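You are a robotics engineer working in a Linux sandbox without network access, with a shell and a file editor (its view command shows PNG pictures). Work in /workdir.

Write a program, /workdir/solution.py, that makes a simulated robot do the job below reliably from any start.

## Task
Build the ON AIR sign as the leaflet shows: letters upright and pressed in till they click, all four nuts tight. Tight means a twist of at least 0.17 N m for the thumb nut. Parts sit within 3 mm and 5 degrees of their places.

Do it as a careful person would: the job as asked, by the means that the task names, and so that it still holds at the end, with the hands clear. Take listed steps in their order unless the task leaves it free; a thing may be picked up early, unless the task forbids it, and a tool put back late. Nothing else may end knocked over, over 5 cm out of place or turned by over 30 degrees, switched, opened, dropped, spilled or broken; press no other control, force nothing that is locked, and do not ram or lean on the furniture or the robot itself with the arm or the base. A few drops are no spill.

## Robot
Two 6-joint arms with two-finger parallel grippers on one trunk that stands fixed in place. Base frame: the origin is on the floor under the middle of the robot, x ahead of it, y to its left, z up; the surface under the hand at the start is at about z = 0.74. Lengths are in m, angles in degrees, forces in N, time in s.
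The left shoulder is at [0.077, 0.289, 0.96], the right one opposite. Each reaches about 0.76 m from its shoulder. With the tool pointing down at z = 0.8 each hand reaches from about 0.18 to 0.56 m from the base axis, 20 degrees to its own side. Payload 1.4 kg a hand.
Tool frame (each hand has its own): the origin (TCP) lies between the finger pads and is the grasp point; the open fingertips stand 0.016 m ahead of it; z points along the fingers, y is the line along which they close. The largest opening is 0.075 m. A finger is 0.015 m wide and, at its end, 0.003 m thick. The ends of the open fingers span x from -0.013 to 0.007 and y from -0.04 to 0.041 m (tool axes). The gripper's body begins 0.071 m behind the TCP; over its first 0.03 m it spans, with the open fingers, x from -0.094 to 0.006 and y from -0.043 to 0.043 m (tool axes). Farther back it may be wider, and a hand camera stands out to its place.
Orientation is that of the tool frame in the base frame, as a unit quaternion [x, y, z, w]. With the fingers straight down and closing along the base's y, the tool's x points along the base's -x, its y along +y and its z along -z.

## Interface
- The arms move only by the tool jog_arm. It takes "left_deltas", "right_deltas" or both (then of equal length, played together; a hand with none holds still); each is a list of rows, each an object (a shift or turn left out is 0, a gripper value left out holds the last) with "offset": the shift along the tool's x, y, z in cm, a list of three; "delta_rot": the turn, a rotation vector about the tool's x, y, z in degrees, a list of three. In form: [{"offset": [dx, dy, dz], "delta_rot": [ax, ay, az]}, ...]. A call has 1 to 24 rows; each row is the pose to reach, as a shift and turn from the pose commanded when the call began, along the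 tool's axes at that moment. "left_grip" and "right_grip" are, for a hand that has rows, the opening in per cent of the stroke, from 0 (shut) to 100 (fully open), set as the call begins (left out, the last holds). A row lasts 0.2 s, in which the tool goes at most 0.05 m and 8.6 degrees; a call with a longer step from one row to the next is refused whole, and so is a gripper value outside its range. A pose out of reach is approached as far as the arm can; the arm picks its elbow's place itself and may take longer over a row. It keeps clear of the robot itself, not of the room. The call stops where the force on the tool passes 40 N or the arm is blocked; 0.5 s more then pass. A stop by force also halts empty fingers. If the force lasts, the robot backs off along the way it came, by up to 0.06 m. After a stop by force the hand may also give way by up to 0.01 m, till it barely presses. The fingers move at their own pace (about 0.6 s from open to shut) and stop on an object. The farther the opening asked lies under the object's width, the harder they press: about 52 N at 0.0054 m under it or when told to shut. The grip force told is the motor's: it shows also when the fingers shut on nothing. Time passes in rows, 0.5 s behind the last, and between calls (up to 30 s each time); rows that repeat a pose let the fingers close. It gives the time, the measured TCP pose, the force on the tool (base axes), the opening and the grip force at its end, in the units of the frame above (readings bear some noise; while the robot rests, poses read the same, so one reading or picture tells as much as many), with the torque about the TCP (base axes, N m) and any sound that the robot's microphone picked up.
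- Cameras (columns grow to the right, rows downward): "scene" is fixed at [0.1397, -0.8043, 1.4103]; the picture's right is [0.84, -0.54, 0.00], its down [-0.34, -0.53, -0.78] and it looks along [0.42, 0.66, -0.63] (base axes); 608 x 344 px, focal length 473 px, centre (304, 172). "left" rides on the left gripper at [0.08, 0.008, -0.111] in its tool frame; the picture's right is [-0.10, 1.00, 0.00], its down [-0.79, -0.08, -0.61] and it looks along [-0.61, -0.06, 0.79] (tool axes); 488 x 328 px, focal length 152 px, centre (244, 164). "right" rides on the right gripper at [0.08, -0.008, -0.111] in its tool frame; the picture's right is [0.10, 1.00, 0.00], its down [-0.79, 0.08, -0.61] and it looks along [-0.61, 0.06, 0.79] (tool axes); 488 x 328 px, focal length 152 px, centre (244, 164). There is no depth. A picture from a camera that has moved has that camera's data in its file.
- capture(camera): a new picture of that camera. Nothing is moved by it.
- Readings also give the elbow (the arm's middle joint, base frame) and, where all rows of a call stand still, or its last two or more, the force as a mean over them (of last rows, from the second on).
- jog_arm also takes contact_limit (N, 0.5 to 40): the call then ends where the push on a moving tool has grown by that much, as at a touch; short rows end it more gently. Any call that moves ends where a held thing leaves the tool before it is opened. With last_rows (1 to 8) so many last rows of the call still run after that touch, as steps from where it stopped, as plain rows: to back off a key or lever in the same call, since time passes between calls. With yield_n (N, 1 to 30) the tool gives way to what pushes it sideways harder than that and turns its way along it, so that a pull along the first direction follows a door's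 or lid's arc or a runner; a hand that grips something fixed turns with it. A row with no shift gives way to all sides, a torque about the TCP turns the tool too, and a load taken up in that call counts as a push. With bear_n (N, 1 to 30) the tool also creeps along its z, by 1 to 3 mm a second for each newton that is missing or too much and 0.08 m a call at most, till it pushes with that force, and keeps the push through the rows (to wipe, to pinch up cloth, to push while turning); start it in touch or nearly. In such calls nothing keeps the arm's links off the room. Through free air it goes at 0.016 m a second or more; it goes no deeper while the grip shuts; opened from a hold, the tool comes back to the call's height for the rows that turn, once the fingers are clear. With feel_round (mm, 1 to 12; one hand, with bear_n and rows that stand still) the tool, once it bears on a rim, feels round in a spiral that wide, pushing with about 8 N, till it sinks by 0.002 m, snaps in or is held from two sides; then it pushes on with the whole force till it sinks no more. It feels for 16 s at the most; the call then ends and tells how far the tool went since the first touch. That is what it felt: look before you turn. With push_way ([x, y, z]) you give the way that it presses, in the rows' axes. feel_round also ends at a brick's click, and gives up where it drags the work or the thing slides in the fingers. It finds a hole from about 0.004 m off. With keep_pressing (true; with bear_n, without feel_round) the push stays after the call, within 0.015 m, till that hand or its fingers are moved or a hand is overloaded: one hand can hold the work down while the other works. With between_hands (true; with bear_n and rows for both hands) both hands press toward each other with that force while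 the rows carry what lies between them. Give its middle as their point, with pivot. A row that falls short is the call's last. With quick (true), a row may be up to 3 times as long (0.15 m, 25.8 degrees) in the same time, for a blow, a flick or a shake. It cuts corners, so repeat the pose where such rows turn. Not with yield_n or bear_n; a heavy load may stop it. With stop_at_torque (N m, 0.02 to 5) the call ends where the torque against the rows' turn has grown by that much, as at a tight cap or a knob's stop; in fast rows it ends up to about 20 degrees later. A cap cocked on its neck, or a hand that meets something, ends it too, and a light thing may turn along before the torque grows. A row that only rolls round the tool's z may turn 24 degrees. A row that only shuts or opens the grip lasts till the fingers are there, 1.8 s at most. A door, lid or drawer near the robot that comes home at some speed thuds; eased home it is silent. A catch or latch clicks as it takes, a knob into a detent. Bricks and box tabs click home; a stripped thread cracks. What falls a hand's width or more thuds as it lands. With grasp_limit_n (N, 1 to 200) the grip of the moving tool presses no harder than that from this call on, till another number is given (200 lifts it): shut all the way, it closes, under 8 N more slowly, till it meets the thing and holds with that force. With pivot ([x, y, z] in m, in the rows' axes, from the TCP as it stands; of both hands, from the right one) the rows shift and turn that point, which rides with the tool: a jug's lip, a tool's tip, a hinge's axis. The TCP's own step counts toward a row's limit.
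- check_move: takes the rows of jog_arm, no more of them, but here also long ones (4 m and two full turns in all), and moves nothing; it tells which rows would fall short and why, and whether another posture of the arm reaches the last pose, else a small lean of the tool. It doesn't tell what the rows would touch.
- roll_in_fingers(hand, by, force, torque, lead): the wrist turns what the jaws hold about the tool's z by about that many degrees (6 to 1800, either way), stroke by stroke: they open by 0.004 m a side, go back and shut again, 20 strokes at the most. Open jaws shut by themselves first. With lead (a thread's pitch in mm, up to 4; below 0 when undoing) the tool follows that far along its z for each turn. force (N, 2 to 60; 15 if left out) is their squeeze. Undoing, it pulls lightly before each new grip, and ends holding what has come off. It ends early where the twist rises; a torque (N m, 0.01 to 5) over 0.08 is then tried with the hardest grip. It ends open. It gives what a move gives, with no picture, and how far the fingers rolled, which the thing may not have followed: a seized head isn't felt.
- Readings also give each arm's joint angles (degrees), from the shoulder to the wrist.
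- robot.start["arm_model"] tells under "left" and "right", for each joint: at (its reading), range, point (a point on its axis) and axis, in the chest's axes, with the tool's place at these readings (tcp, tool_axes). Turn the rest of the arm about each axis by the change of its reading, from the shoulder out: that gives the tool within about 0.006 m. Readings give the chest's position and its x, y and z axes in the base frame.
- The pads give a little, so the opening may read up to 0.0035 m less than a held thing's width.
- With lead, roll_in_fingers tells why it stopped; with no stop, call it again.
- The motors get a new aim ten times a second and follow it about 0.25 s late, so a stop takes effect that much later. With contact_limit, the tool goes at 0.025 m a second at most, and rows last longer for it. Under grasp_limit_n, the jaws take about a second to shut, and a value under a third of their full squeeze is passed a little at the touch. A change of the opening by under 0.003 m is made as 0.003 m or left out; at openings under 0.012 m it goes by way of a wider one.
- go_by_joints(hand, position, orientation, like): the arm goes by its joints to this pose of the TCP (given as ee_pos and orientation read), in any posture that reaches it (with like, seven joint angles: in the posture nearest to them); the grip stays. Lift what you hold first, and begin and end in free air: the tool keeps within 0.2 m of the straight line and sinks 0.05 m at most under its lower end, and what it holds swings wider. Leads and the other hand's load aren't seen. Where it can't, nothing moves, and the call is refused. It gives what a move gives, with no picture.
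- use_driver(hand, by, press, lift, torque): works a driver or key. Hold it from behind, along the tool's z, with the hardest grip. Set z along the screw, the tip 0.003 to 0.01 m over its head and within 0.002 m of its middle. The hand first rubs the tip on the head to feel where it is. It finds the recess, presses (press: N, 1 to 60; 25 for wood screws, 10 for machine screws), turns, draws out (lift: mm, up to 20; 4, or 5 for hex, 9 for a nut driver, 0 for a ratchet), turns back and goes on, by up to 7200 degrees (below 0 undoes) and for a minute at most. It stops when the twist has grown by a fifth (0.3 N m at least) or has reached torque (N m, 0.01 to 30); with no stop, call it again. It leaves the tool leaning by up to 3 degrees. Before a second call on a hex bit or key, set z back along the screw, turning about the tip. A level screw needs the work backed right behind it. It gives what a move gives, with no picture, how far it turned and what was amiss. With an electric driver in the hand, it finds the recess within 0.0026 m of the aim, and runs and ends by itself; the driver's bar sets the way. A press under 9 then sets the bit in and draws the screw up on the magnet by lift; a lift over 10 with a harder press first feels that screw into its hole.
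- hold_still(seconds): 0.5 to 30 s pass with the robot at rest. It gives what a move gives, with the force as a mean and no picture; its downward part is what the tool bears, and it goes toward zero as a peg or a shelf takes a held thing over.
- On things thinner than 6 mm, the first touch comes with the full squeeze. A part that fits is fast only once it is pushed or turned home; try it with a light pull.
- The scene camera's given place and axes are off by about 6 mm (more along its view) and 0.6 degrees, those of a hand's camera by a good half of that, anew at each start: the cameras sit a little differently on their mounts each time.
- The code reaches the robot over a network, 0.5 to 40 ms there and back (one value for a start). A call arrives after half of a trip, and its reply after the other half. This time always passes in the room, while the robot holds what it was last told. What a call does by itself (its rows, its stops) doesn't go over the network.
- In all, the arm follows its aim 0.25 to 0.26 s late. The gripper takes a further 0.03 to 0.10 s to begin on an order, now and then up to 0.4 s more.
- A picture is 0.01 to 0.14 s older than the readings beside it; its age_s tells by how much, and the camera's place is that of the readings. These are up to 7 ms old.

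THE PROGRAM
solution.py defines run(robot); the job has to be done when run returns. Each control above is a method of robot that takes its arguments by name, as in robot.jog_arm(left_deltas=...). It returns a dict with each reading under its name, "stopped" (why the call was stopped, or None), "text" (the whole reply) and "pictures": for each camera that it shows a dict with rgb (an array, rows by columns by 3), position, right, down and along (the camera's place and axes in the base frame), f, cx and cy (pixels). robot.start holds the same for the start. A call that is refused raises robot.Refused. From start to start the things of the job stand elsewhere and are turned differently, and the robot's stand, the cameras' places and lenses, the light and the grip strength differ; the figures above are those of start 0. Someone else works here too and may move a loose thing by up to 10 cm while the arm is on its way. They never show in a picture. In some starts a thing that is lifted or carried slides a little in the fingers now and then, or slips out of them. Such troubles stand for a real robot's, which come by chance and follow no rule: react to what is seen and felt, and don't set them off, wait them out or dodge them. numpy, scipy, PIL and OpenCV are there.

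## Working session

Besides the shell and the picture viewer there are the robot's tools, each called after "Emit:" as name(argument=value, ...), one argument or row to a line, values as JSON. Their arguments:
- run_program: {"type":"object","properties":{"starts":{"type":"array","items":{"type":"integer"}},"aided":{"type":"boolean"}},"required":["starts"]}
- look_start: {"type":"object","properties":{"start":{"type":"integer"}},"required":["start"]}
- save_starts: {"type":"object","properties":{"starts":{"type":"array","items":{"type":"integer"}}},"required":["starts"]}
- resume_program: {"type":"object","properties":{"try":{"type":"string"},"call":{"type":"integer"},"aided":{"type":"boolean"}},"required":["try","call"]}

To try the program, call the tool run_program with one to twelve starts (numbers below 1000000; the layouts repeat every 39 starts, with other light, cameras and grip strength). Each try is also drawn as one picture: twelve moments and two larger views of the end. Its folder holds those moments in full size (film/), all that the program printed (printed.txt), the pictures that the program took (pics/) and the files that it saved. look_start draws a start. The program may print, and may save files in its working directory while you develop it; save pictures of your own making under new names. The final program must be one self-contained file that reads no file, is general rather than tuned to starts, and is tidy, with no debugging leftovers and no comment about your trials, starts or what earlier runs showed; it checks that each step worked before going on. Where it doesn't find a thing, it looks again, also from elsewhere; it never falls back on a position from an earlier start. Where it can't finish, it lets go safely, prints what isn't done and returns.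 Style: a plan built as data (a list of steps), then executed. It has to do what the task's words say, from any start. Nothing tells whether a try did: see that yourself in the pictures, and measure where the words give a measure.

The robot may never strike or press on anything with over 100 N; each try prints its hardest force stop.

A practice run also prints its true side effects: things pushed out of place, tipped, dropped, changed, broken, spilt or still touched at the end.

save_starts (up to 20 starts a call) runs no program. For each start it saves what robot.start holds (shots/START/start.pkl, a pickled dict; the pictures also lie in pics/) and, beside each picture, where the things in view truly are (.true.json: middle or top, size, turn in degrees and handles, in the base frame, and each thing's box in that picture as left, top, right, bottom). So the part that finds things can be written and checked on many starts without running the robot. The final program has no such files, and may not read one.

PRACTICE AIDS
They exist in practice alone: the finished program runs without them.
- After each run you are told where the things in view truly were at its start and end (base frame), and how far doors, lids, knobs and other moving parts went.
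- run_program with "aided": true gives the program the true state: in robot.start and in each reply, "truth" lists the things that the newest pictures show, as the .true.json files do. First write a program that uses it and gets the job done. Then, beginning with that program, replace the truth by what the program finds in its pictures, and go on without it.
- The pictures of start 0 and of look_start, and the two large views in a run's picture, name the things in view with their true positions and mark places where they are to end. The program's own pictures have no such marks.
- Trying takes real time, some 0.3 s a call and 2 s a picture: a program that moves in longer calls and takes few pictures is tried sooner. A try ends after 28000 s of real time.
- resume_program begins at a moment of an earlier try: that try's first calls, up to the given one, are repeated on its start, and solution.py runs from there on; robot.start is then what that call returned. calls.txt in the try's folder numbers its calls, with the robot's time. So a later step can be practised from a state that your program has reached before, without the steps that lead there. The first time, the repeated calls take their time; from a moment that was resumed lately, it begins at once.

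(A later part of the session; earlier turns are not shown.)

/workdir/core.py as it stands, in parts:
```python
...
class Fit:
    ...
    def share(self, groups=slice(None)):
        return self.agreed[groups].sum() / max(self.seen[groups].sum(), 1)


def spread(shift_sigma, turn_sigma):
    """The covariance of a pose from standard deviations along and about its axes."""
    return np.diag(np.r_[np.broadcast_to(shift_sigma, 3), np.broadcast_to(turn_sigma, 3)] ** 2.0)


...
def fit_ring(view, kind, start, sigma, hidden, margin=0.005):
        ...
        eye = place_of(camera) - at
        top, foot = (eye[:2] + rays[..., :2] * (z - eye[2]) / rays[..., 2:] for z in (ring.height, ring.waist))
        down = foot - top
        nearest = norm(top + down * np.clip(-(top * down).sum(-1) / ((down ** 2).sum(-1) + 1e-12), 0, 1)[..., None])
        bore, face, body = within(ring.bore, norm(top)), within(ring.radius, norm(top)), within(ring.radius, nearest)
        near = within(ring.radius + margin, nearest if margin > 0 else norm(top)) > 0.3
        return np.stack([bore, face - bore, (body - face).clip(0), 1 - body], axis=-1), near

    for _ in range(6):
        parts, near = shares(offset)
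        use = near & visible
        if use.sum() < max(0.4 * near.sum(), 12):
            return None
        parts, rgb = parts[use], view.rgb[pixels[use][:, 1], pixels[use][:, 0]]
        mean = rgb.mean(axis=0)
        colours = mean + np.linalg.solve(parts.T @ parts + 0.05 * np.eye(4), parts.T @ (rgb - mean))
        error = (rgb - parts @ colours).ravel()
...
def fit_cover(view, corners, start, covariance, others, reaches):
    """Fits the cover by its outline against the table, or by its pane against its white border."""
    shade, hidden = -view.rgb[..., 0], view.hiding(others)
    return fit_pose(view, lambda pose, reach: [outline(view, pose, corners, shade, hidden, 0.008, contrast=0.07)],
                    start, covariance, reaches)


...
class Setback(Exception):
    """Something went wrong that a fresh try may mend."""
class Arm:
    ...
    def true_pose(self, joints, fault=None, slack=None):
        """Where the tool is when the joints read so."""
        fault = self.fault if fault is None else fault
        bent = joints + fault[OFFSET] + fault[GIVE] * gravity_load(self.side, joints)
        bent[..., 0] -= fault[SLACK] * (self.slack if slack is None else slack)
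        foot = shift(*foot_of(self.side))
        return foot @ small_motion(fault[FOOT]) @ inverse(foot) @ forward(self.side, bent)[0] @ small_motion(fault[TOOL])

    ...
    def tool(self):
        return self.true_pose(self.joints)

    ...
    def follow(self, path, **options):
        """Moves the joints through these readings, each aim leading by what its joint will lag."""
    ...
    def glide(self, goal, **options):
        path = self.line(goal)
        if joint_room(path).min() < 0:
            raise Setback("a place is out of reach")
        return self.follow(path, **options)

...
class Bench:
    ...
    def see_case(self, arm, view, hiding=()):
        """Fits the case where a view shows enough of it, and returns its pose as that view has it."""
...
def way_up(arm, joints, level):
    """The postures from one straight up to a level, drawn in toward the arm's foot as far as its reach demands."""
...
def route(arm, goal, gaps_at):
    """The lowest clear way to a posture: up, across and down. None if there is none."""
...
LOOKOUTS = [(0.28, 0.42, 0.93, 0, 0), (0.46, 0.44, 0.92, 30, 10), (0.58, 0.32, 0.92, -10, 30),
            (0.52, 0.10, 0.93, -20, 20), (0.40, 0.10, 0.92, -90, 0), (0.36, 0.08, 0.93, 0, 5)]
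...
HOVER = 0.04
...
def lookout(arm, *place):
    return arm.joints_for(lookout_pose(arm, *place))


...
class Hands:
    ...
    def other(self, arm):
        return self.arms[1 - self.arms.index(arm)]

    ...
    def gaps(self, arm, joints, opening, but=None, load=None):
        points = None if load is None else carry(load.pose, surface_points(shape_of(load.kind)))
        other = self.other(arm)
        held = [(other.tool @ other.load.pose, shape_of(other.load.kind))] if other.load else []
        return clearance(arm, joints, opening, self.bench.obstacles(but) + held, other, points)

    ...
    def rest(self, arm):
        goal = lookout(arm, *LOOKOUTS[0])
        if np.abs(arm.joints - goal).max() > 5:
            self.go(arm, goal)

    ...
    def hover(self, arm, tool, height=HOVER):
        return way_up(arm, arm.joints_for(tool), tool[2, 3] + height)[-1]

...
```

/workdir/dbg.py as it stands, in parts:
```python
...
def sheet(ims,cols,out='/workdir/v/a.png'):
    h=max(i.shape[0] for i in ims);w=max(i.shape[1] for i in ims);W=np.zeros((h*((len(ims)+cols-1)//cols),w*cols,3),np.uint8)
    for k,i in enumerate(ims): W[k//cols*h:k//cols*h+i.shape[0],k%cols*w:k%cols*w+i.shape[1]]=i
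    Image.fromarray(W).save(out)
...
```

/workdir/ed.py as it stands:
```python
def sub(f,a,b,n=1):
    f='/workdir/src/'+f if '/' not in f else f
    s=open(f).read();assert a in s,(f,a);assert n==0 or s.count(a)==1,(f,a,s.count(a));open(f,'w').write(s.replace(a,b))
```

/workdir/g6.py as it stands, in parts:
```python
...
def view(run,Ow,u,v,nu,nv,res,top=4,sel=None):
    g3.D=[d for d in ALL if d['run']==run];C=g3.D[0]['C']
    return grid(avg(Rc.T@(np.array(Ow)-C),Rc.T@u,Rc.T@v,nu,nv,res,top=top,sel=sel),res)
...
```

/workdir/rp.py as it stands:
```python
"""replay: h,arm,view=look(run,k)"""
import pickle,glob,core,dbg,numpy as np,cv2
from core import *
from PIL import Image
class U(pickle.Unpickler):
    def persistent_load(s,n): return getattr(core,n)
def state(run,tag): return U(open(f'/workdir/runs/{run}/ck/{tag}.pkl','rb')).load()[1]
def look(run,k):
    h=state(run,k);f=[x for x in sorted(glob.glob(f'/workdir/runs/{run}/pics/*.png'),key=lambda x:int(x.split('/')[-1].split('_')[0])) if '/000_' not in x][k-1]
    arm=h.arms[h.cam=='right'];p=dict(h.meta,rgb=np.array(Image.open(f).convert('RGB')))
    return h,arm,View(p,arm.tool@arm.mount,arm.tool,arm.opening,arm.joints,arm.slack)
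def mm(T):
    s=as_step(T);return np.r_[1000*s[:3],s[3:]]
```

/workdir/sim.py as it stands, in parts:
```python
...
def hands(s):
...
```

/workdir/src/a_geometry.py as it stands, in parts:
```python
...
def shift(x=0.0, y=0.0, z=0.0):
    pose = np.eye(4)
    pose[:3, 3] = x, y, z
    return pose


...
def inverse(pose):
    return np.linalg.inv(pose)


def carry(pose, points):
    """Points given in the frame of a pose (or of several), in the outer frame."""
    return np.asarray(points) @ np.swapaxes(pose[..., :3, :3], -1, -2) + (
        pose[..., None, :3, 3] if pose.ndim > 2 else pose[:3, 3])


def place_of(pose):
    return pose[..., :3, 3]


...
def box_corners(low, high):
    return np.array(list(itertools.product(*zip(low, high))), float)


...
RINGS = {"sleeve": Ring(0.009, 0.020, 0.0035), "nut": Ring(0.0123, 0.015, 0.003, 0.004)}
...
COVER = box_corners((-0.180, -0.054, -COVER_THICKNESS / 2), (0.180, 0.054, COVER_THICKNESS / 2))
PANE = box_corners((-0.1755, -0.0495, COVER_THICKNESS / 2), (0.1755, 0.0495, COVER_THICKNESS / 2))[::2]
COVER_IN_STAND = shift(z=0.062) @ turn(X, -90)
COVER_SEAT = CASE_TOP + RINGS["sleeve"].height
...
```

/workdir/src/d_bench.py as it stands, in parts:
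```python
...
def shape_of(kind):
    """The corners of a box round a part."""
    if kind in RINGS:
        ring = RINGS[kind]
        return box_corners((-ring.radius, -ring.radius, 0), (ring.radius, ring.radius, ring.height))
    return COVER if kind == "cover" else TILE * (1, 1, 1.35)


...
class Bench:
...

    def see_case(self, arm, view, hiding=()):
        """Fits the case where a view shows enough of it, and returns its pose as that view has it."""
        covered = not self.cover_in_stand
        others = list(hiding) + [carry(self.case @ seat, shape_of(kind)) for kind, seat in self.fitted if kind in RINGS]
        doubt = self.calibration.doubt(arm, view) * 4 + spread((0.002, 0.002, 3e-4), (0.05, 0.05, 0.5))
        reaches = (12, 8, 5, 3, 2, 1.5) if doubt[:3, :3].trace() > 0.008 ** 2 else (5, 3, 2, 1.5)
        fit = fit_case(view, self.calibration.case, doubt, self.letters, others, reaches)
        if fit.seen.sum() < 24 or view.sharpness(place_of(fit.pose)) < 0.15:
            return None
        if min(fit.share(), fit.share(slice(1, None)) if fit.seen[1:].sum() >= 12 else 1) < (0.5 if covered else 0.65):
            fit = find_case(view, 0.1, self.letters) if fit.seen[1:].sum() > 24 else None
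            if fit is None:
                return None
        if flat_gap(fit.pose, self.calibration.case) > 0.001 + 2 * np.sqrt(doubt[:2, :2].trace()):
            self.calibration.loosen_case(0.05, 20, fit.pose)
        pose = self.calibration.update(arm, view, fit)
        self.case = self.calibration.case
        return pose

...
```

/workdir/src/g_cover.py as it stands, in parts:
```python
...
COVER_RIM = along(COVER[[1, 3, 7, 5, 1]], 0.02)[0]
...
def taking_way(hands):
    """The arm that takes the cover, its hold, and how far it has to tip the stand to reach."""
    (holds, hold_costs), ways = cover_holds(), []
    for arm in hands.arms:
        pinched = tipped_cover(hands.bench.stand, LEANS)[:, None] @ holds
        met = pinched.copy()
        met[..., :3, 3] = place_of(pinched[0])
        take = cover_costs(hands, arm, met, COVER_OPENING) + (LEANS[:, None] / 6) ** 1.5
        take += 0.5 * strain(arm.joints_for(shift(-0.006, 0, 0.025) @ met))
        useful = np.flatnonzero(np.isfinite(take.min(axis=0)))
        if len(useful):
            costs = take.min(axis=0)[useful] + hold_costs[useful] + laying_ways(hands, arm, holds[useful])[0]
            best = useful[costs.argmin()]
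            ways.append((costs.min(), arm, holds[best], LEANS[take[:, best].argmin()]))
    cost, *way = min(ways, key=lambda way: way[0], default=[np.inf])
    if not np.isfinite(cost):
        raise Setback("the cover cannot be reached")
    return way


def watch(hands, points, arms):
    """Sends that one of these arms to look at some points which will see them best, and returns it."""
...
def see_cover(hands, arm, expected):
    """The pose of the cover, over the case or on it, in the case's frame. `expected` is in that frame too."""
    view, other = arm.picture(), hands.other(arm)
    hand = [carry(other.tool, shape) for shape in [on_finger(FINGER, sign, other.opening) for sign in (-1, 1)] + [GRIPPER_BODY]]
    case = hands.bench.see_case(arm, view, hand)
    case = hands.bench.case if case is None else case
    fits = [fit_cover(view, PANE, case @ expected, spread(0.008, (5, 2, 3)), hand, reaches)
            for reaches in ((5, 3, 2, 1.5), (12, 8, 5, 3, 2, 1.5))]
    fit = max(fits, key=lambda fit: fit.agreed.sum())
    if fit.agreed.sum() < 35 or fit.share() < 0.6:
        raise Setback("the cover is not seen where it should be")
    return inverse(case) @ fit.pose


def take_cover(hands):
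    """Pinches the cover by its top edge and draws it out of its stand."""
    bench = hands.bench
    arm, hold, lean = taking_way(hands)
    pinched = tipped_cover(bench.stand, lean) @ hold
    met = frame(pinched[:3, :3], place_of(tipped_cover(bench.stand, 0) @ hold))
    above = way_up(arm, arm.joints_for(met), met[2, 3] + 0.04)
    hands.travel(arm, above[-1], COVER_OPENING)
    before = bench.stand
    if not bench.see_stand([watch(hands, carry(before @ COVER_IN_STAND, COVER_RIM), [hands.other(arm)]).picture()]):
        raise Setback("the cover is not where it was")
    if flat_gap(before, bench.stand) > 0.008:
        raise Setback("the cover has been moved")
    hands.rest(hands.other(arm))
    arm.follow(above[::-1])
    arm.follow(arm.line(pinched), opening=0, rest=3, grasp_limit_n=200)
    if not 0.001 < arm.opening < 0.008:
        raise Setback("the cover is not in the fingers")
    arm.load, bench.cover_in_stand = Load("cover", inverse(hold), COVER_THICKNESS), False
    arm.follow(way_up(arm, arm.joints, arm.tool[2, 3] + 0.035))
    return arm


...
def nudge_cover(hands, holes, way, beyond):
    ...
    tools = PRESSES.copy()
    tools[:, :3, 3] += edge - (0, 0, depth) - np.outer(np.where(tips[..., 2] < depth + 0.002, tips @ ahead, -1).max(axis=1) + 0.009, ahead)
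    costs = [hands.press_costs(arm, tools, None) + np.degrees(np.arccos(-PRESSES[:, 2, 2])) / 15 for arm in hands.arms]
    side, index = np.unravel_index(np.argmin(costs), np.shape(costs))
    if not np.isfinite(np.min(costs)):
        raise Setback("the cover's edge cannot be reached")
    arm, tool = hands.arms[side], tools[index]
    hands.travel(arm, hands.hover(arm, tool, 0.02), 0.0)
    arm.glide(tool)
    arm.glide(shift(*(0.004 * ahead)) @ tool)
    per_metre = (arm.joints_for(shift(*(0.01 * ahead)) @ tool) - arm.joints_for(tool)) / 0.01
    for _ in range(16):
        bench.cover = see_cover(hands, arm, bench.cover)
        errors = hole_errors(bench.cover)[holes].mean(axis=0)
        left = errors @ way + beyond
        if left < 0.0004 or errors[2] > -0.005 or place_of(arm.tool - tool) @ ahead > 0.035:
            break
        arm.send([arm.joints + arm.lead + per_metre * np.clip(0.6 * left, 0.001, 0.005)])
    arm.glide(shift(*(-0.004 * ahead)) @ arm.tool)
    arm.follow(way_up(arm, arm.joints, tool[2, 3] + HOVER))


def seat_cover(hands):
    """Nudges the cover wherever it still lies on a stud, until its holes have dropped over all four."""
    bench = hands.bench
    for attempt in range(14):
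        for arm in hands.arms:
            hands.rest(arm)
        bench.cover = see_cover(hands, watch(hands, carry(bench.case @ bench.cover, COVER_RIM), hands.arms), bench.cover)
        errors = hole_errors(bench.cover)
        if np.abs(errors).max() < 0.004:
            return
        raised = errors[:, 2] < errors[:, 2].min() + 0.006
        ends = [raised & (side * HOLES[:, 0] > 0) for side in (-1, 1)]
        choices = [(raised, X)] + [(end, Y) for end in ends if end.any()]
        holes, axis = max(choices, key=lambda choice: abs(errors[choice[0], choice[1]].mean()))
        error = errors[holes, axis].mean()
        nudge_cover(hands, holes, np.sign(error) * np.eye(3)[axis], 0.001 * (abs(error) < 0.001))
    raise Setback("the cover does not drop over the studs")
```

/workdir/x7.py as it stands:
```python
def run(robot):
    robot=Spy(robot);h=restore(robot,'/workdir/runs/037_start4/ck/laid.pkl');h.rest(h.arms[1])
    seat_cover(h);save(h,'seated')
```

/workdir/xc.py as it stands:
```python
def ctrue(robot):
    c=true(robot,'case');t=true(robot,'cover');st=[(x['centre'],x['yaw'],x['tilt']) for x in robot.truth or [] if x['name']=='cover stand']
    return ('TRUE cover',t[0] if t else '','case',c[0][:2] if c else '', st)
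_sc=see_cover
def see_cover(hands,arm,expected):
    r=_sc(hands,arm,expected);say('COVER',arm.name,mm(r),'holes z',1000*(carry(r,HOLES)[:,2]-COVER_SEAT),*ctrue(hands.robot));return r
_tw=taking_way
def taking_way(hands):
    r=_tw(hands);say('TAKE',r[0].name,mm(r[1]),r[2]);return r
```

Emit:
resume_program(
  try="037_start4",
  call=394,
  aided=true,
)

```text
start 4: the program crashed; ended at 579 s after 15 calls; force stops 0; side effects: ns cover is still touched; picture: runs/040_start4/film.png
truly, at the start (base frame, m): sign case middle [0.37, 0.048, 0.768], turned -90.0 degrees; spacer sleeve middle [0.57, -0.164, 0.75], turned -127.0 degrees; spacer sleeve middle [0.24, -0.082, 0.75], turned -135.0 degrees; spacer sleeve middle [0.554, -0.11, 0.75], turned 138.0 degrees; spacer sleeve middle [0.489, -0.334, 0.75], turned -36.0 degrees; clear cover middle [0.481, 0.023, 0.802], turned -88.0 degrees; red letter tile middle [0.284, 0.444, 0.749], turned 63.0 degrees; orange letter tile middle [0.226, 0.134, 0.749], turned -59.0 degrees; yellow letter tile middle [0.584, 0.132, 0.749], turned 50.0 degrees; green letter tile middle [0.401, 0.443, 0.749], turned -87.0 degrees; blue letter tile middle [0.274, 0.284, 0.749], turned 135.0 degrees; thumb nut middle [0.466, -0.208, 0.747], turned -131.0 degrees; thumb nut middle [0.609, -0.118, 0.747], turned -109.0 degrees; thumb nut middle [0.302, -0.238, 0.747], turned 102.0 degrees; thumb nut middle [0.388, -0.248, 0.747], turned 20.0 degrees; cover stand middle [0.481, 0.023, 0.752], turned -88.0 degrees
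truly, at the end (base frame, m): sign case middle [0.37, 0.048, 0.768], turned -90.0 degrees; spacer sleeve middle [0.406, -0.114, 0.771], turned 61.0 degrees; spacer sleeve middle [0.335, -0.115, 0.771], turned -102.0 degrees; clear cover middle [0.38, 0.04, 0.799], turned -88.0 degrees; red letter tile middle [0.369, 0.164, 0.766], turned 91.0 degrees; orange letter tile middle [0.369, 0.112, 0.766], turned -89.0 degrees; yellow letter tile middle [0.37, 0.036, 0.766], turned -89.0 degrees; green letter tile middle [0.37, -0.016, 0.766], turned 90.0 degrees; blue letter tile middle [0.371, -0.068, 0.766], turned -89.0 degrees; thumb nut middle [0.609, -0.118, 0.747], turned -109.0 degrees; thumb nut middle [0.302, -0.238, 0.747], turned 102.0 degrees; thumb nut middle [0.388, -0.248, 0.747], turned 20.0 degrees; cover stand middle [0.479, 0.024, 0.752], turned -88.0 degrees; sign leaflet middle [0.756, -0.149, 0.873], turned -90.0 degrees
Traceback (most recent call last):
  File "solution.py", line 1913, in run
    seat_cover(h);save(h,'seated')
    ~~~~~~~~~~^^^
  File "solution.py", line 1794, in seat_cover
    nudge_cover(hands, holes, np.sign(error) * np.eye(3)[axis], 0.001 * (abs(error) < 0.001))
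    ~~~~~~~~~~~^^^^^^^^^^^^^^^^^^^^^^^^^^^^^^^^^^^^^^^^^^^^^^^^^^^^^^^^^^^^^^^^^^^^^^^^^^^^^^
  File "solution.py", line 1769, in nudge_cover
    bench.cover = see_cover(hands, arm, bench.cover)
                  ~~~~~~~~~^^^^^^^^^^^^^^^^^^^^^^^^^
  File "solution.py", line 1905, in see_cover
    r=_sc(hands,arm,expected);say('COVER',arm.name,mm(r),'holes z',1000*(carry(r,HOLES)[:,2]-COVER_SEAT),*ctrue(hands.robot));return r
  File "solution.py", line 1687, in see_cover
    raise Setback("the cover is not seen where it should be")
<run_path>.Setback: the cover is not seen where it should be
```

```bash
cd /workdir; cut -c1-150 runs/040_start4/log.txt | grep -v capture | sed 's/holes z//; s/, 180.*//' | head -90; cat runs/040_start4/printed.txt | tail -3
```

```text
  #395 559.1 jog_ r n=17  [ 275.  -426.9  927.4] F [1.41, -0.81, 0.6] w 0.023 
  #396 563.4 jog_ l n=19  [274.9 422.5 930.2] F [-0.6, -0.19, -0.71] w 0.0748 
  #397 567.4 jog_ r n=17  [369.4  20.7 945.4] F [-1.96, -1.55, -1.22] w 0.023 
COVER right [ 8.35 10.8  59.91 -0.54 -0.04  1.56]  [14.97 15.65 15.17 15.84] TRUE cover ([0.38, 0.04, 0.799], -88.0
  #399 571.7 jog_ r n=17  [ 463.6 -106.3  829.6] F [1.53, 0.2, -1.26] w 0.023 
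  #400 572.6 jog_ r n=1 {'grasp_limit_n': 200, 'right_grip': 0.0} [ 463.9 -105.9  830.1] F [1.35, 0.65, -1.01] w 0.0 
  #401 573.9 jog_ r n=4  [ 461.8 -104.2  811.4] F [0.0, 0.5, 1.3] w 0.0 
  #402 575.0 jog_ r n=3  [ 458.6 -105.4  811. ] F [1.0, 0.3, -2.2] w 0.0 
COVER right [ 9.32 10.84 59.58 -1.19  0.14  1.41]  [14.76 16.26 13.91 15.41] TRUE cover ([0.38, 0.04, 0.799], -88.0
  #404 576.4 jog_ r n=2  [ 454.2 -105.7  811.5] F [1.7, 0.3, -0.5] w 0.0 
COVER right [ 8.59 10.4  59.49 -1.13 -0.09  1.56]  [14.07 15.5  14.49 15.91] TRUE cover ([0.38, 0.04, 0.799], -88.0
  #406 577.7 jog_ r n=2  [ 449.1 -105.5  811.4] F [1.1, 0.1, -1.7] w 0.0 
COVER right [ 7.55  9.28 59.78 -1.33 -0.11  1.76]  [14.21 15.88 14.69 16.36] TRUE cover ([0.38, 0.04, 0.799], -88.0
  #408 579.1 jog_ r n=2  [ 444.7 -106.1  812.7] F [1.3, 0.4, 0.1] w 0.0 
  File "solution.py", line 1687, in see_cover
    raise Setback("the cover is not seen where it should be")
<run_path>.Setback: the cover is not seen where it should be
```

```bash
cd /workdir; cat > z5.py <<'E'
from rp import *
import sys
run=sys.argv[1];ims=[]
ov=dbg.spy(core)
for k in map(int,sys.argv[2:]):
    h,arm,v=look(run,k);b=h.bench
    case=b.see_case(arm,v,[]);ims.append(ov(scale=2))
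    if case is None: case=b.case;print('nocase')
    fit=fit_cover(v,PANE,case@b.cover,spread(.008,(5,2,3)),[],(5,3,2,1.5));print(k,mm(case),mm(inverse(case)@fit.pose),fit.seen,fit.agreed)
    ims.append(ov(scale=2))
dbg.sheet(ims,2)
E
python3 z5.py 040_start4 2 5
```

```text
nocase
2 [372.86  47.23 740.     0.     0.   -89.23] [ 9.32 10.84 59.58 -1.19  0.14  1.41] [40] [35]
nocase
5 [372.86  47.23 740.     0.     0.   -89.23] [ 7.05  8.72 60.67 -1.63 -0.11  1.73] [37] [34]
```

View /workdir/v/a.png

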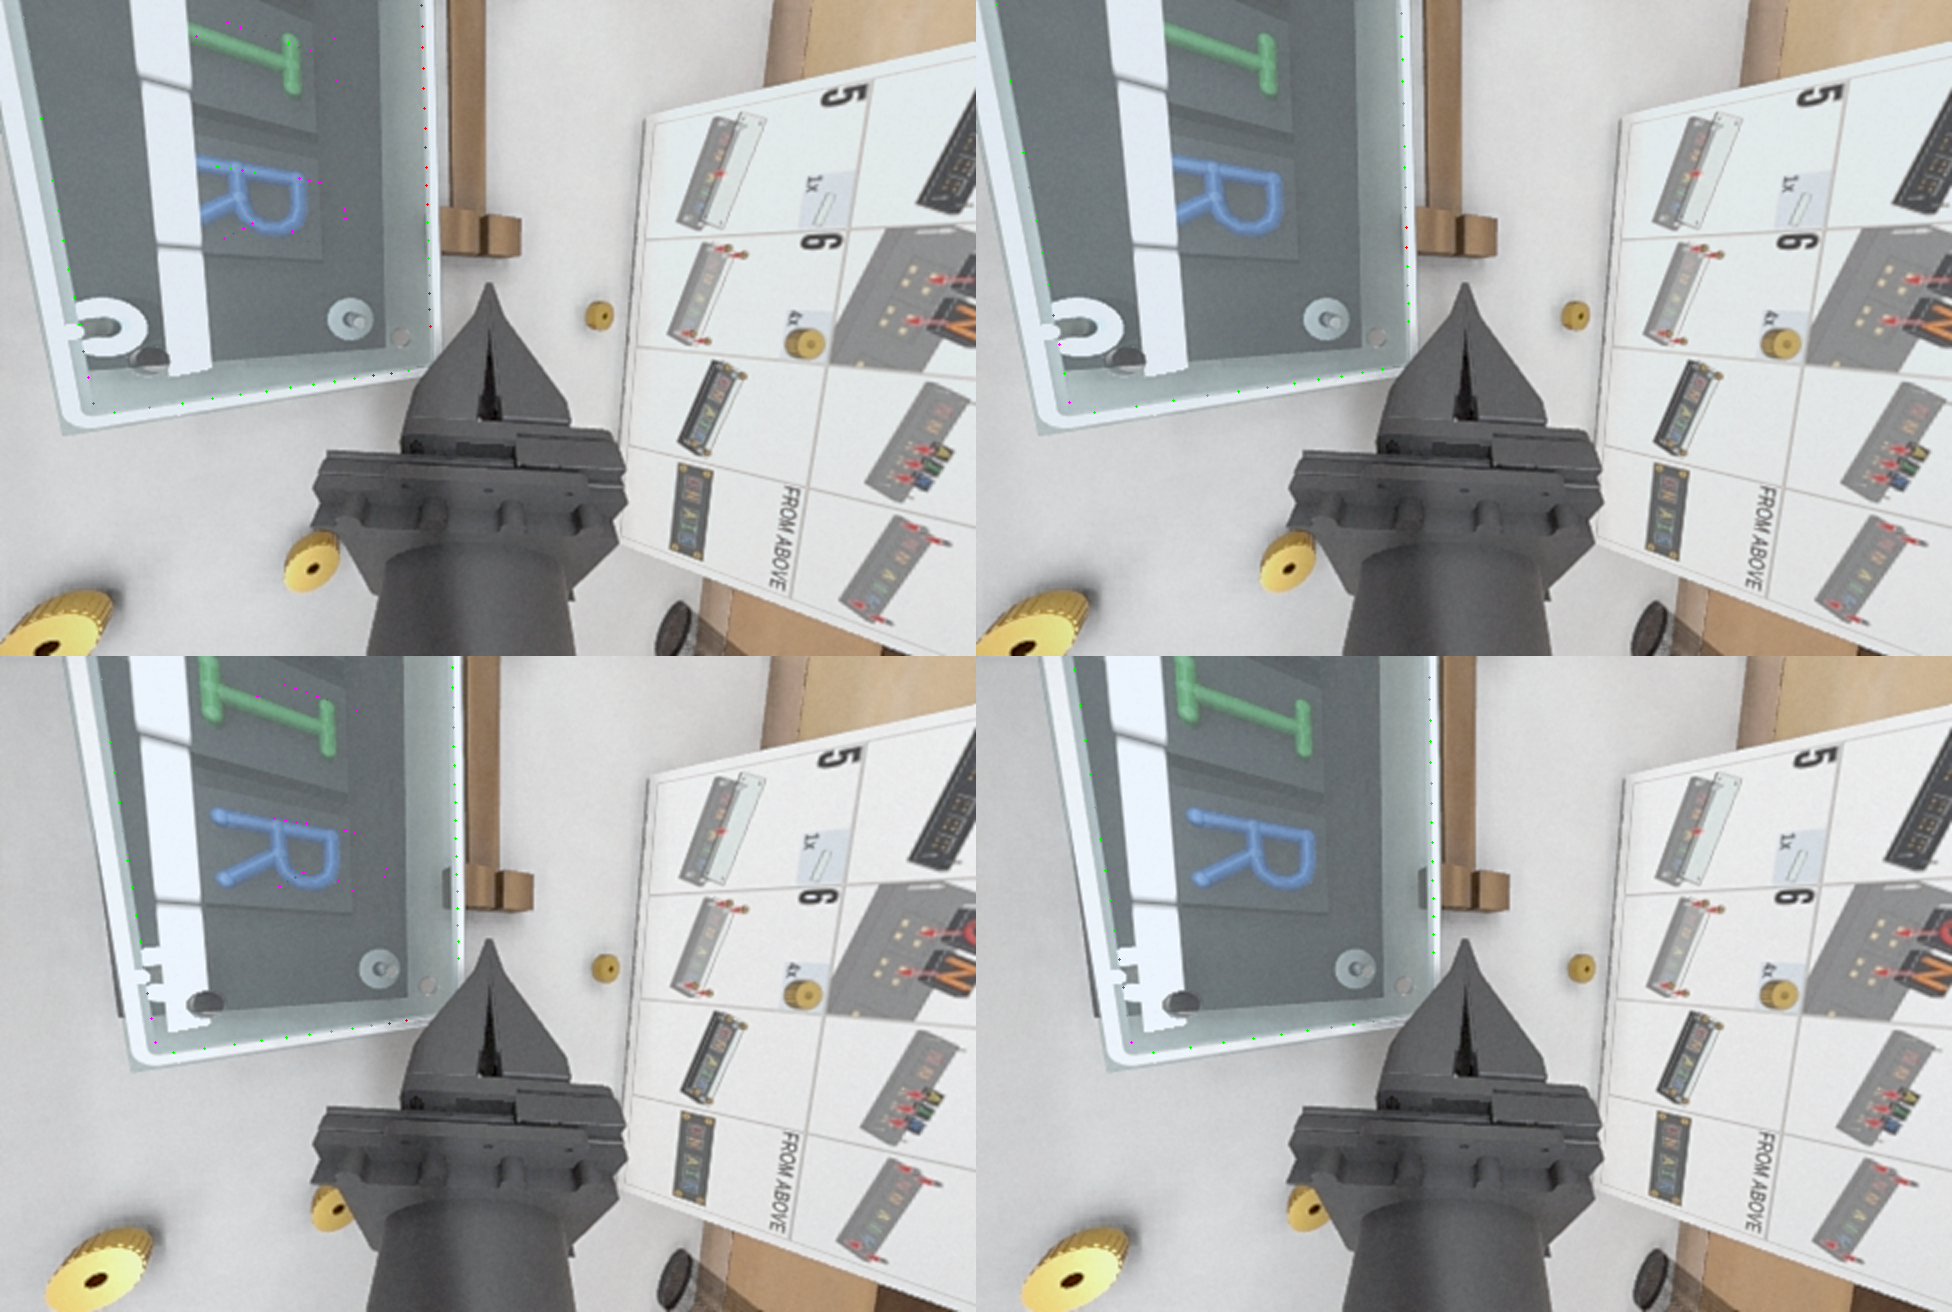

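```bash
cd /workdir; python3 - <<'E'
from ed import sub
sub('a_geometry.py','COVER_IN_STAND =','''BORDER = [box_corners((*low, COVER[0, 2]), (*high, COVER[-1, 2])) * (sign, sign, 1) for sign in (-1, 1)
          for low, high in (((-0.18, 0.049), (0.18, 0.054)), ((0.175, -0.054), (0.18, 0.054)))]
COVER_IN_STAND =''')
sub('d_bench.py','''    def see_case(self, arm, view, hiding=()):
        """Fits the case where a view shows enough of it, and returns its pose as that view has it."""
        covered = not self.cover_in_stand
        others = list(hiding) + [carry(self.case @ seat, shape_of(kind)) for kind, seat in self.fitted if kind in RINGS]
''','''    def see_case(self, arm, view, hiding=(), cover=None):
        """Fits the case where a view shows enough of it, and returns its pose as that view has it."""
        cover = self.case @ self.cover if cover is None and self.cover is not None else cover
        covered = cover is not None
        others = list(hiding) + [carry(self.case @ seat, shape_of(kind)) for kind, seat in self.fitted if kind in RINGS]
        others += [carry(cover, strip) for strip in BORDER if covered]
''')
s=open('src/g_cover.py').read()
a=s.index('    case = hands.bench.see_case(arm, view, hand)');b=s.index('def take_cover')
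s=s[:a]+'''    fits = [fit_cover(view, PANE, hands.bench.case @ expected, spread(0.008, (5, 2, 3)), hand, reaches)
            for reaches in ((5, 3, 2, 1.5), (12, 8, 5, 3, 2, 1.5))]
    fit = max(fits, key=lambda fit: fit.agreed.sum())
    if fit.agreed.sum() < 35 or fit.share() < 0.6:
        raise Setback("the cover is not seen where it should be")
    seen = inverse(view.tool) @ fit.pose
    case = hands.bench.see_case(arm, view, hand, fit.pose)
    return inverse(hands.bench.case if case is None else case) @ view.tool @ seen


'''+s[b:]
s=s.replace('''    arm.glide(tool)
    arm.glide(shift(*(0.004 * ahead)) @ tool)''','''    watcher = watch(hands, carry(bench.case @ bench.cover, COVER_RIM), [hands.other(arm)])
    arm.glide(tool)
    arm.glide(shift(*(0.004 * ahead)) @ tool)''').replace('bench.cover = see_cover(hands, arm, bench.cover)','bench.cover = see_cover(hands, watcher, bench.cover)')
s=s.replace('''    arm.follow(way_up(arm, arm.joints, tool[2, 3] + HOVER))
''','''    arm.glide(shift(z=0.02) @ arm.tool)
    bench.cover = see_cover(hands, watcher, bench.cover)
    hands.rest(watcher)
''').replace('''    for attempt in range(14):
        for arm in hands.arms:
            hands.rest(arm)
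        bench.cover = see_cover(hands, watch(hands, carry(bench.case @ bench.cover, COVER_RIM), hands.arms), bench.cover)
''','''    for arm in hands.arms:
        hands.rest(arm)
    bench.cover = see_cover(hands, watch(hands, carry(bench.case @ bench.cover, COVER_RIM), hands.arms), bench.cover)
    for _ in range(14):
''')
open('src/g_cover.py','w').write(s)
E
sed -i 's/for _ in range(14):/for _ in range(6):/' src/g_cover.py; python3 build.py dev.py xc.py x7.py; sed -i 's/for _ in range(6):/for _ in range(14):/' src/g_cover.py;  python3 z5.py 040_start4 2 3 4 5
```

```text
nocase
2 [372.86  47.23 740.     0.     0.   -89.23] [ 9.32 10.84 59.58 -1.19  0.14  1.41] [40] [35]
nocase
3 [372.86  47.23 740.     0.     0.   -89.23] [ 8.59 10.4  59.49 -1.13 -0.09  1.56] [39] [36]
nocase
4 [372.86  47.23 740.     0.     0.   -89.23] [ 7.55  9.28 59.78 -1.33 -0.11  1.76] [38] [35]
5 [372.24  47.55 740.86   0.06   0.18 -88.87] [ 6.47 11.44 59.81 -1.51 -0.56  1.17] [37] [36]
```

Emit:
resume_program(
  try="037_start4",
  call=394,
  aided=true,
)

```text
start 4: the program crashed; ended at 703 s after 132 calls; force stops 0; side effects: none; picture: runs/041_start4/film.png
truly, at the start (base frame, m): sign case middle [0.37, 0.048, 0.768], turned -90.0 degrees; spacer sleeve middle [0.57, -0.164, 0.75], turned -127.0 degrees; spacer sleeve middle [0.24, -0.082, 0.75], turned -135.0 degrees; spacer sleeve middle [0.554, -0.11, 0.75], turned 138.0 degrees; spacer sleeve middle [0.489, -0.334, 0.75], turned -36.0 degrees; clear cover middle [0.481, 0.023, 0.802], turned -88.0 degrees; red letter tile middle [0.284, 0.444, 0.749], turned 63.0 degrees; orange letter tile middle [0.226, 0.134, 0.749], turned -59.0 degrees; yellow letter tile middle [0.584, 0.132, 0.749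], turned 50.0 degrees; green letter tile middle [0.401, 0.443, 0.749], turned -87.0 degrees; blue letter tile middle [0.274, 0.284, 0.749], turned 135.0 degrees; thumb nut middle [0.466, -0.208, 0.747], turned -131.0 degrees; thumb nut middle [0.609, -0.118, 0.747], turned -109.0 degrees; thumb nut middle [0.302, -0.238, 0.747], turned 102.0 degrees; thumb nut middle [0.388, -0.248, 0.747], turned 20.0 degrees; cover stand middle [0.481, 0.023, 0.752], turned -88.0 degrees
truly, at the end (base frame, m): sign case middle [0.37, 0.048, 0.768], turned -90.0 degrees; spacer sleeve middle [0.406, -0.114, 0.771], turned 61.0 degrees; spacer sleeve middle [0.404, 0.21, 0.771], turned -158.0 degrees; spacer sleeve middle [0.335, -0.115, 0.771], turned -102.0 degrees; spacer sleeve middle [0.332, 0.209, 0.771], turned 58.0 degrees; clear cover middle [0.374, 0.022, 0.793], turned -92.0 degrees; red letter tile middle [0.369, 0.164, 0.766], turned 91.0 degrees; orange letter tile middle [0.369, 0.112, 0.766], turned -89.0 degrees; yellow letter tile middle [0.37, 0.036, 0.766], turned -89.0 degrees; green letter tile middle [0.37, -0.016, 0.766], turned 90.0 degrees; blue letter tile middle [0.371, -0.068, 0.766], turned -89.0 degrees; thumb nut middle [0.466, -0.208, 0.747], turned -131.0 degrees; thumb nut middle [0.609, -0.118, 0.747], turned -109.0 degrees; thumb nut middle [0.302, -0.238, 0.747], turned 102.0 degrees; thumb nut middle [0.388, -0.248, 0.747], turned 20.0 degrees; cover stand middle [0.479, 0.024, 0.752], turned -88.0 degrees
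Traceback (most recent call last):
  File "solution.py", line 1920, in run
    seat_cover(h);save(h,'seated')
    ~~~~~~~~~~^^^
  File "solution.py", line 1802, in seat_cover
    raise Setback("the cover does not drop over the studs")
<run_path>.Setback: the cover does not drop over the studs
```

```bash
cd /workdir; cut -c1-150 runs/041_start4/log.txt | grep -v capture | sed 's/holes z//; s/, 180.*//' | head -90; cat runs/041_start4/printed.txt | tail -3
```

```text
  #395 559.1 jog_ r n=17  [ 275.  -426.9  927.4] F [1.41, -0.81, 0.6] w 0.023 
  #396 563.4 jog_ l n=19  [275.6 422.6 929.2] F [-0.51, -0.1, -0.73] w 0.0748 
  #397 567.4 jog_ r n=17  [369.5  21.1 945.6] F [-2.37, -2.41, -1.23] w 0.023 
COVER right [ 8.25 10.83 59.92 -0.52 -0.08  1.55]  [14.88 15.53 15.31 15.96] TRUE cover ([0.38, 0.04, 0.799], -88.0
  #399 571.8 jog_ r n=17  [ 461.8 -102.6  831.7] F [0.99, 0.1, -0.67] w 0.023 
  #400 572.7 jog_ r n=1 {'grasp_limit_n': 200, 'right_grip': 0.0} [ 461.8 -102.4  832.4] F [1.1, 0.56, -0.4] w 0.0 
  #401 576.0 jog_ l n=14  [385.8  61.5 900.6] F [-0.82, 0.44, -0.02] w 0.0748 
  #402 577.4 jog_ r n=4  [ 459.8 -104.3  809.1] F [-0.7, -0.4, 1.3] w 0.0 
  #403 578.5 jog_ r n=3  [ 459.8 -104.   812.3] F [1.6, 0.1, -0.5] w 0.0 
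COVER left [ 7.46 10.87 60.43  0.05  0.08  1.57]  [16.18 16.11 15.75 15.69] TRUE cover ([0.38, 0.04, 0.799], -88.0
  #405 579.5 jog_ r n=2  [ 455.1 -104.6  813.5] F [0.8, 0.3, 0.1] w 0.0 
COVER left [ 7.44 10.83 60.49  0.12  0.03  1.55]  [16.14 15.99 15.98 15.83] TRUE cover ([0.38, 0.04, 0.799], -88.0
  #407 580.5 jog_ r n=2  [ 449.2 -105.   812.9] F [0.5, 0.4, -1.3] w 0.0 
COVER left [ 7.33 10.83 60.53  0.16 -0.03  1.53]  [16.03 15.83 16.23 16.03] TRUE cover ([0.38, 0.04, 0.799], -88.0
  #409 581.5 jog_ r n=2  [ 445.  -105.7  813.7] F [1.4, 0.0, -0.7] w 0.0 
COVER left [ 7.36 10.8  60.58  0.17 -0.05  1.53]  [16.04 15.83 16.33 16.12] TRUE cover ([0.38, 0.04, 0.799], -88.0
  #411 582.6 jog_ r n=2  [ 441.3 -105.9  815. ] F [0.8, 0.3, -0.3] w 0.0 
COVER left [ 7.37 10.36 60.56  0.18  0.01  1.39]  [16.19 15.96 16.16 15.94] TRUE cover ([0.38, 0.04, 0.799], -88.0
  #413 583.6 jog_ r n=2  [ 438.1 -106.3  816.1] F [1.8, -0.2, -0.6] w 0.0 
COVER left [ 7.18  9.27 60.54  0.18 -0.    1.01]  [16.13 15.91 16.16 15.94] TRUE cover ([0.379, 0.04, 0.799], -88.0
  #415 584.6 jog_ r n=2  [ 433.8 -106.5  817.8] F [2.0, -0.1, -0.5] w 0.0 
COVER left [ 7.04  8.62 60.55  0.2  -0.    0.78]  [16.16 15.91 16.19 15.94] TRUE cover ([0.378, 0.041, 0.799], -89.0
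  #417 585.6 jog_ r n=2  [ 430.1 -106.6  818.5] F [2.2, -1.0, -0.3] w 0.0 
COVER left [ 6.82  7.93 60.53  0.21  0.01  0.55]  [16.18 15.91 16.14 15.87] TRUE cover ([0.378, 0.041, 0.799], -89.0
  #419 586.6 jog_ r n=2  [ 425.8 -106.4  819.6] F [1.1, -1.1, 0.5] w 0.0 
COVER left [ 6.56  6.86 60.57  0.2  -0.    0.19]  [16.19 15.94 16.21 15.96] TRUE cover ([0.377, 0.041, 0.799], -89.0
  #421 587.9 jog_ r n=3  [ 431.1 -107.3  820.9] F [-1.8, 0.2, 0.8] w 0.0 
  #422 589.2 jog_ r n=4  [ 431.3 -108.1  841.4] F [-0.1, -0.3, -1.2] w 0.0 
COVER left [ 6.56  6.85 60.57  0.2   0.    0.18]  [16.19 15.94 16.19 15.94] TRUE cover ([0.377, 0.041, 0.799], -89.0
  #424 592.6 jog_ l n=14  [272.4 424.2 932.6] F [1.41, 0.7, 0.66] w 0.0748 
  #425 594.3 jog_ r n=4  [ 462.6 -102.8  831.4] F [-1.06, -0.13, 0.25] w 0.0 
  #426 597.6 jog_ l n=14  [378.2  67.4 943.5] F [-2.17, 1.34, -0.77] w 0.0748 
  #427 598.9 jog_ r n=4  [ 461.3 -102.1  811.2] F [-0.8, -1.2, 0.9] w 0.0 
  #428 600.0 jog_ r n=3  [ 458.8 -103.7  812.4] F [0.5, -0.1, -0.3] w 0.0 
COVER left [ 6.68  6.91 60.17 -0.19  0.15  0.21]  [15.99 16.22 15.12 15.35] TRUE cover ([0.377, 0.041, 0.799], -89.0
  #430 601.0 jog_ r n=2  [ 454.8 -103.5  813.3] F [0.6, 0.3, -1.0] w 0.0 
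COVER left [ 6.83  6.89 60.24 -0.26  0.22  0.22]  [16.21 16.53 14.95 15.27] TRUE cover ([0.377, 0.041, 0.799], -89.0
  #432 602.0 jog_ r n=2  [ 449.2 -104.2  812.1] F [0.9, -0.3, -0.6] w 0.0 
COVER left [ 6.86  6.93 60.25 -0.32  0.22  0.22]  [16.17 16.58 14.93 15.34] TRUE cover ([0.377, 0.041, 0.799], -89.0
  #434 603.1 jog_ r n=2  [ 445.1 -104.2  812.6] F [0.7, 0.7, 0.1] w 0.0 
COVER left [ 6.77  6.96 60.31 -0.26  0.17  0.22]  [16.14 16.46 15.16 15.48] TRUE cover ([0.377, 0.041, 0.799], -89.0
  #436 604.1 jog_ r n=2  [ 440.6 -104.2  812.5] F [1.1, -0.1, -1.0] w 0.0 
COVER left [ 6.73  6.98 60.27 -0.27  0.16  0.22]  [16.07 16.4  15.15 15.48] TRUE cover ([0.377, 0.041, 0.799], -89.0
  #438 605.1 jog_ r n=2  [ 437.4 -104.5  812.8] F [1.2, -1.1, -1.8] w 0.0 
COVER left [ 6.57  6.9  60.35 -0.2   0.12  0.17]  [16.07 16.32 15.39 15.64] TRUE cover ([0.376, 0.041, 0.799], -89.0
  #440 606.1 jog_ r n=2  [ 433.4 -105.1  814.9] F [1.1, -0.3, -1.9] w 0.0 
COVER left [ 6.51  6.33 60.28 -0.22  0.14 -0.03]  [16.03 16.3  15.26 15.54] TRUE cover ([0.376, 0.041, 0.799], -90.0
  #442 607.2 jog_ r n=2  [ 430.9 -104.9  816.2] F [1.2, -0.8, 0.2] w 0.0 
COVER left [ 6.47  5.78 60.33 -0.27  0.21 -0.2 ]  [16.24 16.59 15.07 15.41] TRUE cover ([0.375, 0.042, 0.799], -90.0
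  #444 608.2 jog_ r n=2  [ 428.6 -105.   816.6] F [1.3, -0.7, 0.0] w 0.0 
COVER left [ 6.29  5.48 60.26 -0.27  0.18 -0.32]  [16.09 16.44 15.08 15.42] TRUE cover ([0.375, 0.042, 0.799], -90.0
  #446 609.2 jog_ r n=2  [ 426.3 -104.9  817.4] F [0.2, -0.5, 0.3] w 0.0 
COVER left [ 6.07  5.1  60.22 -0.29  0.18 -0.48]  [16.03 16.4  15.04 15.41] TRUE cover ([0.375, 0.042, 0.799], -90.0
  #448 610.4 jog_ r n=3  [ 431.4 -105.6  817.5] F [-0.4, 0.4, 0.2] w 0.0 
  #449 611.7 jog_ r n=4  [ 432.3 -105.   839.3] F [0.4, -0.1, -1.5] w 0.0 
COVER left [ 6.15  5.07 60.3  -0.28  0.17 -0.47]  [16.1  16.46 15.14 15.5 ] TRUE cover ([0.375, 0.042, 0.799], -90.0
  #451 615.2 jog_ l n=14  [276.4 423.5 929.3] F [1.75, 0.69, 0.05] w 0.0748 
  #452 619.4 jog_ r n=17  [ 274.3 -423.4  928.4] F [-0.33, -0.18, -0.78] w 0.0 
  #453 623.3 jog_ l n=17  [457.7 191.  830. ] F [0.15, 0.2, 1.11] w 0.0748 
  #454 624.4 jog_ l n=1 {'grasp_limit_n': 200, 'left_grip': 0.0} [457.3 190.5 830. ] F [-0.18, 0.14, 0.4] w 0.0 
  #455 628.3 jog_ r n=17  [373.7  16.5 939.2] F [-2.38, -2.31, -1.08] w 0.0 
  #456 629.6 jog_ l n=4  [456.7 189.9 810.5] F [1.0, 0.6, 0.3] w 0.0 
  #457 630.7 jog_ l n=3  [454.7 191.2 809.7] F [1.9, -0.3, -0.3] w 0.0 
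COVER right [11.81  6.57 48.38  2.02 -3.46 -2.72]  [-4.43 -7.06 14.84 12.21] TRUE cover ([0.374, 0.022, 0.793], -92.0, 177, [0.781, 0.804]) cas
  #459 632.0 jog_ l n=3  [459.2 190.8 810.8] F [-0.7, 0.7, 1.2] w 0.0 
  #460 633.3 jog_ l n=4  [458.8 190.8 830.9] F [0.5, 0.2, -0.6] w 0.0 
COVER right [21.4   2.51 58.43 -3.42 -3.57 -2.96]  [ 1.53  5.7  22.18 26.35] TRUE cover ([0.374, 0.022, 0.793], -92.0, 177, [0.781, 0.804]) cas
  #462 637.3 jog_ r n=17  [ 274.  -424.2  926.9] F [1.35, -0.54, -0.1] w 0.0 
  #463 641.5 jog_ l n=17  [276.2 422.3 930.3] F [0.03, -0.21, -1.02] w 0.0 
  #464 646.5 jog_ r n=22  [ 348.4 -202.6  840.6] F [0.26, 0.04, 0.96] w 0.0 
  #465 649.8 jog_ l n=14  [373.4  50.6 939.7] F [-2.01, 1.44, -0.61] w 0.0 
  #466 651.1 jog_ r n=4  [ 349.5 -202.4  822.3] F [0.3, 0.2, 1.1] w 0.0 
  #467 652.2 jog_ r n=3  [ 351.7 -195.4  821.2] F [0.6, -0.9, 0.4] w 0.0 
COVER left [18.11  2.11 60.18 -3.73 -2.8  -2.72]  [ 5.23  9.82 21.56 26.15] TRUE cover ([0.374, 0.022, 0.793], -92.0, 177, [0.781, 0.804]) case
  #469 653.2 jog_ r n=2  [ 351.8 -190.   821.1] F [0.2, -1.6, 0.9] w 0.0 
COVER left [18.    2.12 60.18 -3.75 -2.83 -2.72]  [ 5.14  9.77 21.6  26.23] TRUE cover ([0.374, 0.022, 0.793], -92.0, 177, [0.781, 0.804]) case
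  #471 654.2 jog_ r n=2  [ 351.  -185.2  821.3] F [-0.5, -1.0, 0.3] w 0.0 
COVER left [18.32  1.99 60.47 -3.9  -2.79 -2.72]  [ 5.44 10.26 21.7  26.52] TRUE cover ([0.374, 0.022, 0.793], -92.0, 177, [0.781, 0.804]) case
  #473 655.3 jog_ r n=2  [ 350.8 -179.5  821.8] F [0.4, 0.3, 0.9] w 0.0 
COVER left [18.4   1.87 60.79 -4.08 -2.78 -2.72]  [ 5.66 10.69 21.9  26.94] TRUE cover ([0.374, 0.022, 0.793], -92.0, 177, [0.781, 0.804]) case
  #475 656.3 jog_ r n=2  [ 349.4 -174.8  821.3] F [-0.8, -0.7, 0.4] w 0.0 
COVER left [18.85  1.82 60.88 -4.15 -2.78 -2.73]  [ 5.72 10.84 21.95 27.07] TRUE cover ([0.374, 0.022, 0.793], -92.0, 177, [0.781, 0.804]) case
  #477 657.3 jog_ r n=2  [ 348.7 -169.2  822. ] F [-0.7, -1.4, 1.3] w 0.0 
COVER left [19.16  1.85 60.78 -4.13 -2.8  -2.74]  [ 5.57 10.67 21.91 27.01] TRUE cover ([0.374, 0.022, 0.793], -92.0, 177, [0.781, 0.804]) case
  #479 658.3 jog_ r n=2  [ 348.2 -164.   822.9] F [0.3, -0.9, 0.4] w 0.0 
COVER left [19.2   1.88 60.71 -4.11 -2.8  -2.74]  [ 5.5  10.57 21.86 26.93] TRUE cover ([0.374, 0.022, 0.793], -92.0, 177, [0.781, 0.804]) case
  #481 659.6 jog_ r n=3  [ 346.9 -169.3  824. ] F [0.2, 1.4, -1.6] w 0.0 
  #482 660.9 jog_ r n=4  [ 348.3 -168.9  846.1] F [0.7, -0.1, -0.9] w 0.0 
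COVER left [18.79  2.33 59.52 -3.56 -2.79 -2.71]  [ 4.71  9.1  20.96 25.35] TRUE cover ([0.374, 0.022, 0.793], -92.0, 177, [0.781, 0.804]) case
  #484 664.3 jog_ l n=14  [276.9 424.3 930.9] F [1.69, 1.14, 0.23] w 0.0 
  File "solution.py", line 1802, in seat_cover
    raise Setback("the cover does not drop over the studs")
<run_path>.Setback: the cover does not drop over the studs
```

```bash
cd /workdir; grep -n "capture" runs/041_start4/log.txt | sed -n 20,24p; cat > z6.py <<'E'
from rp import *
h=state('041_start4',22);L,R=h.arms;b=h.bench
print(place_of(L.tool),place_of(R.tool),mm(b.cover))
def show(arm,goal):
    p=route(arm,goal,lambda j:h.gaps(arm,j,arm.opening));print(arm.name,len(p))
    p=np.vstack([arm.joints,p]);P=np.vstack([np.linspace(a,c,8) for a,c in zip(p[:-1],p[1:]) if abs(a-c).max()>0])
    g=h.gaps(arm,P,arm.opening);print(np.c_[1000*place_of(arm.true_pose(P)),1000*g].round().T);arm.joints=goal
show(L,lookout(L,*LOOKOUTS[0]));show(R,lookout(R,*LOOKOUTS[0]))
h2=state('041_start4',23);print(h2.arms[0].joints)
L.opening=.075
show(L,h.hover(L,shift(-0.0,0,0)@h2.arms[0].tool,.02))
E
python3 z6.py; grep -n "^45[0-9]" runs/041_start4/calls.txt | cut -c1-200
```

```text
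70:  #445 capture 20
73:  #447 capture 21
77:  #450 capture 22
86:  #458 capture 23
90:  #461 capture 24
[0.38 0.07 0.94] [ 0.44 -0.11  0.84] [ 6.07  5.1  60.22 -0.29  0.18 -0.48]
left 3
[[381. 393. 394. 385. 368. 344. 314. 280.]
 [ 72. 134. 195. 252. 304. 350. 389. 420.]
 [941. 941. 940. 940. 938. 936. 933. 930.]
 [ 20.  20.  20.  20.  20.  20.  20.  20.]]
right 3
[[ 436.  439.  433.  417.  392.  360.  322.  280.]
 [-110. -153. -201. -250. -298. -344. -385. -420.]
 [ 836.  833.  834.  840.  853.  873.  899.  930.]
 [  20.   20.   20.   20.   20.   20.   20.   20.]]
[ -2.53  31.04 129.15 -10.12  57.67  87.88]
left 3
[[280. 316. 351. 382. 410. 432. 448. 458.]
 [420. 393. 362. 328. 294. 259. 226. 195.]
 [930. 902. 878. 859. 845. 836. 831. 829.]
 [ 20.  20.  20.  20.  20.  20.  -3.  -4.]]
450:450 611.7 s capture
451:451 615.2 s jog_arm
452:452 619.4 s jog_arm
453:453 623.3 s jog_arm
454:454 624.4 s jog_arm
455:455 628.3 s jog_arm
456:456 629.6 s jog_arm
457:457 630.7 s jog_arm
458:458 630.7 s capture
459:459 632.0 s jog_arm
```

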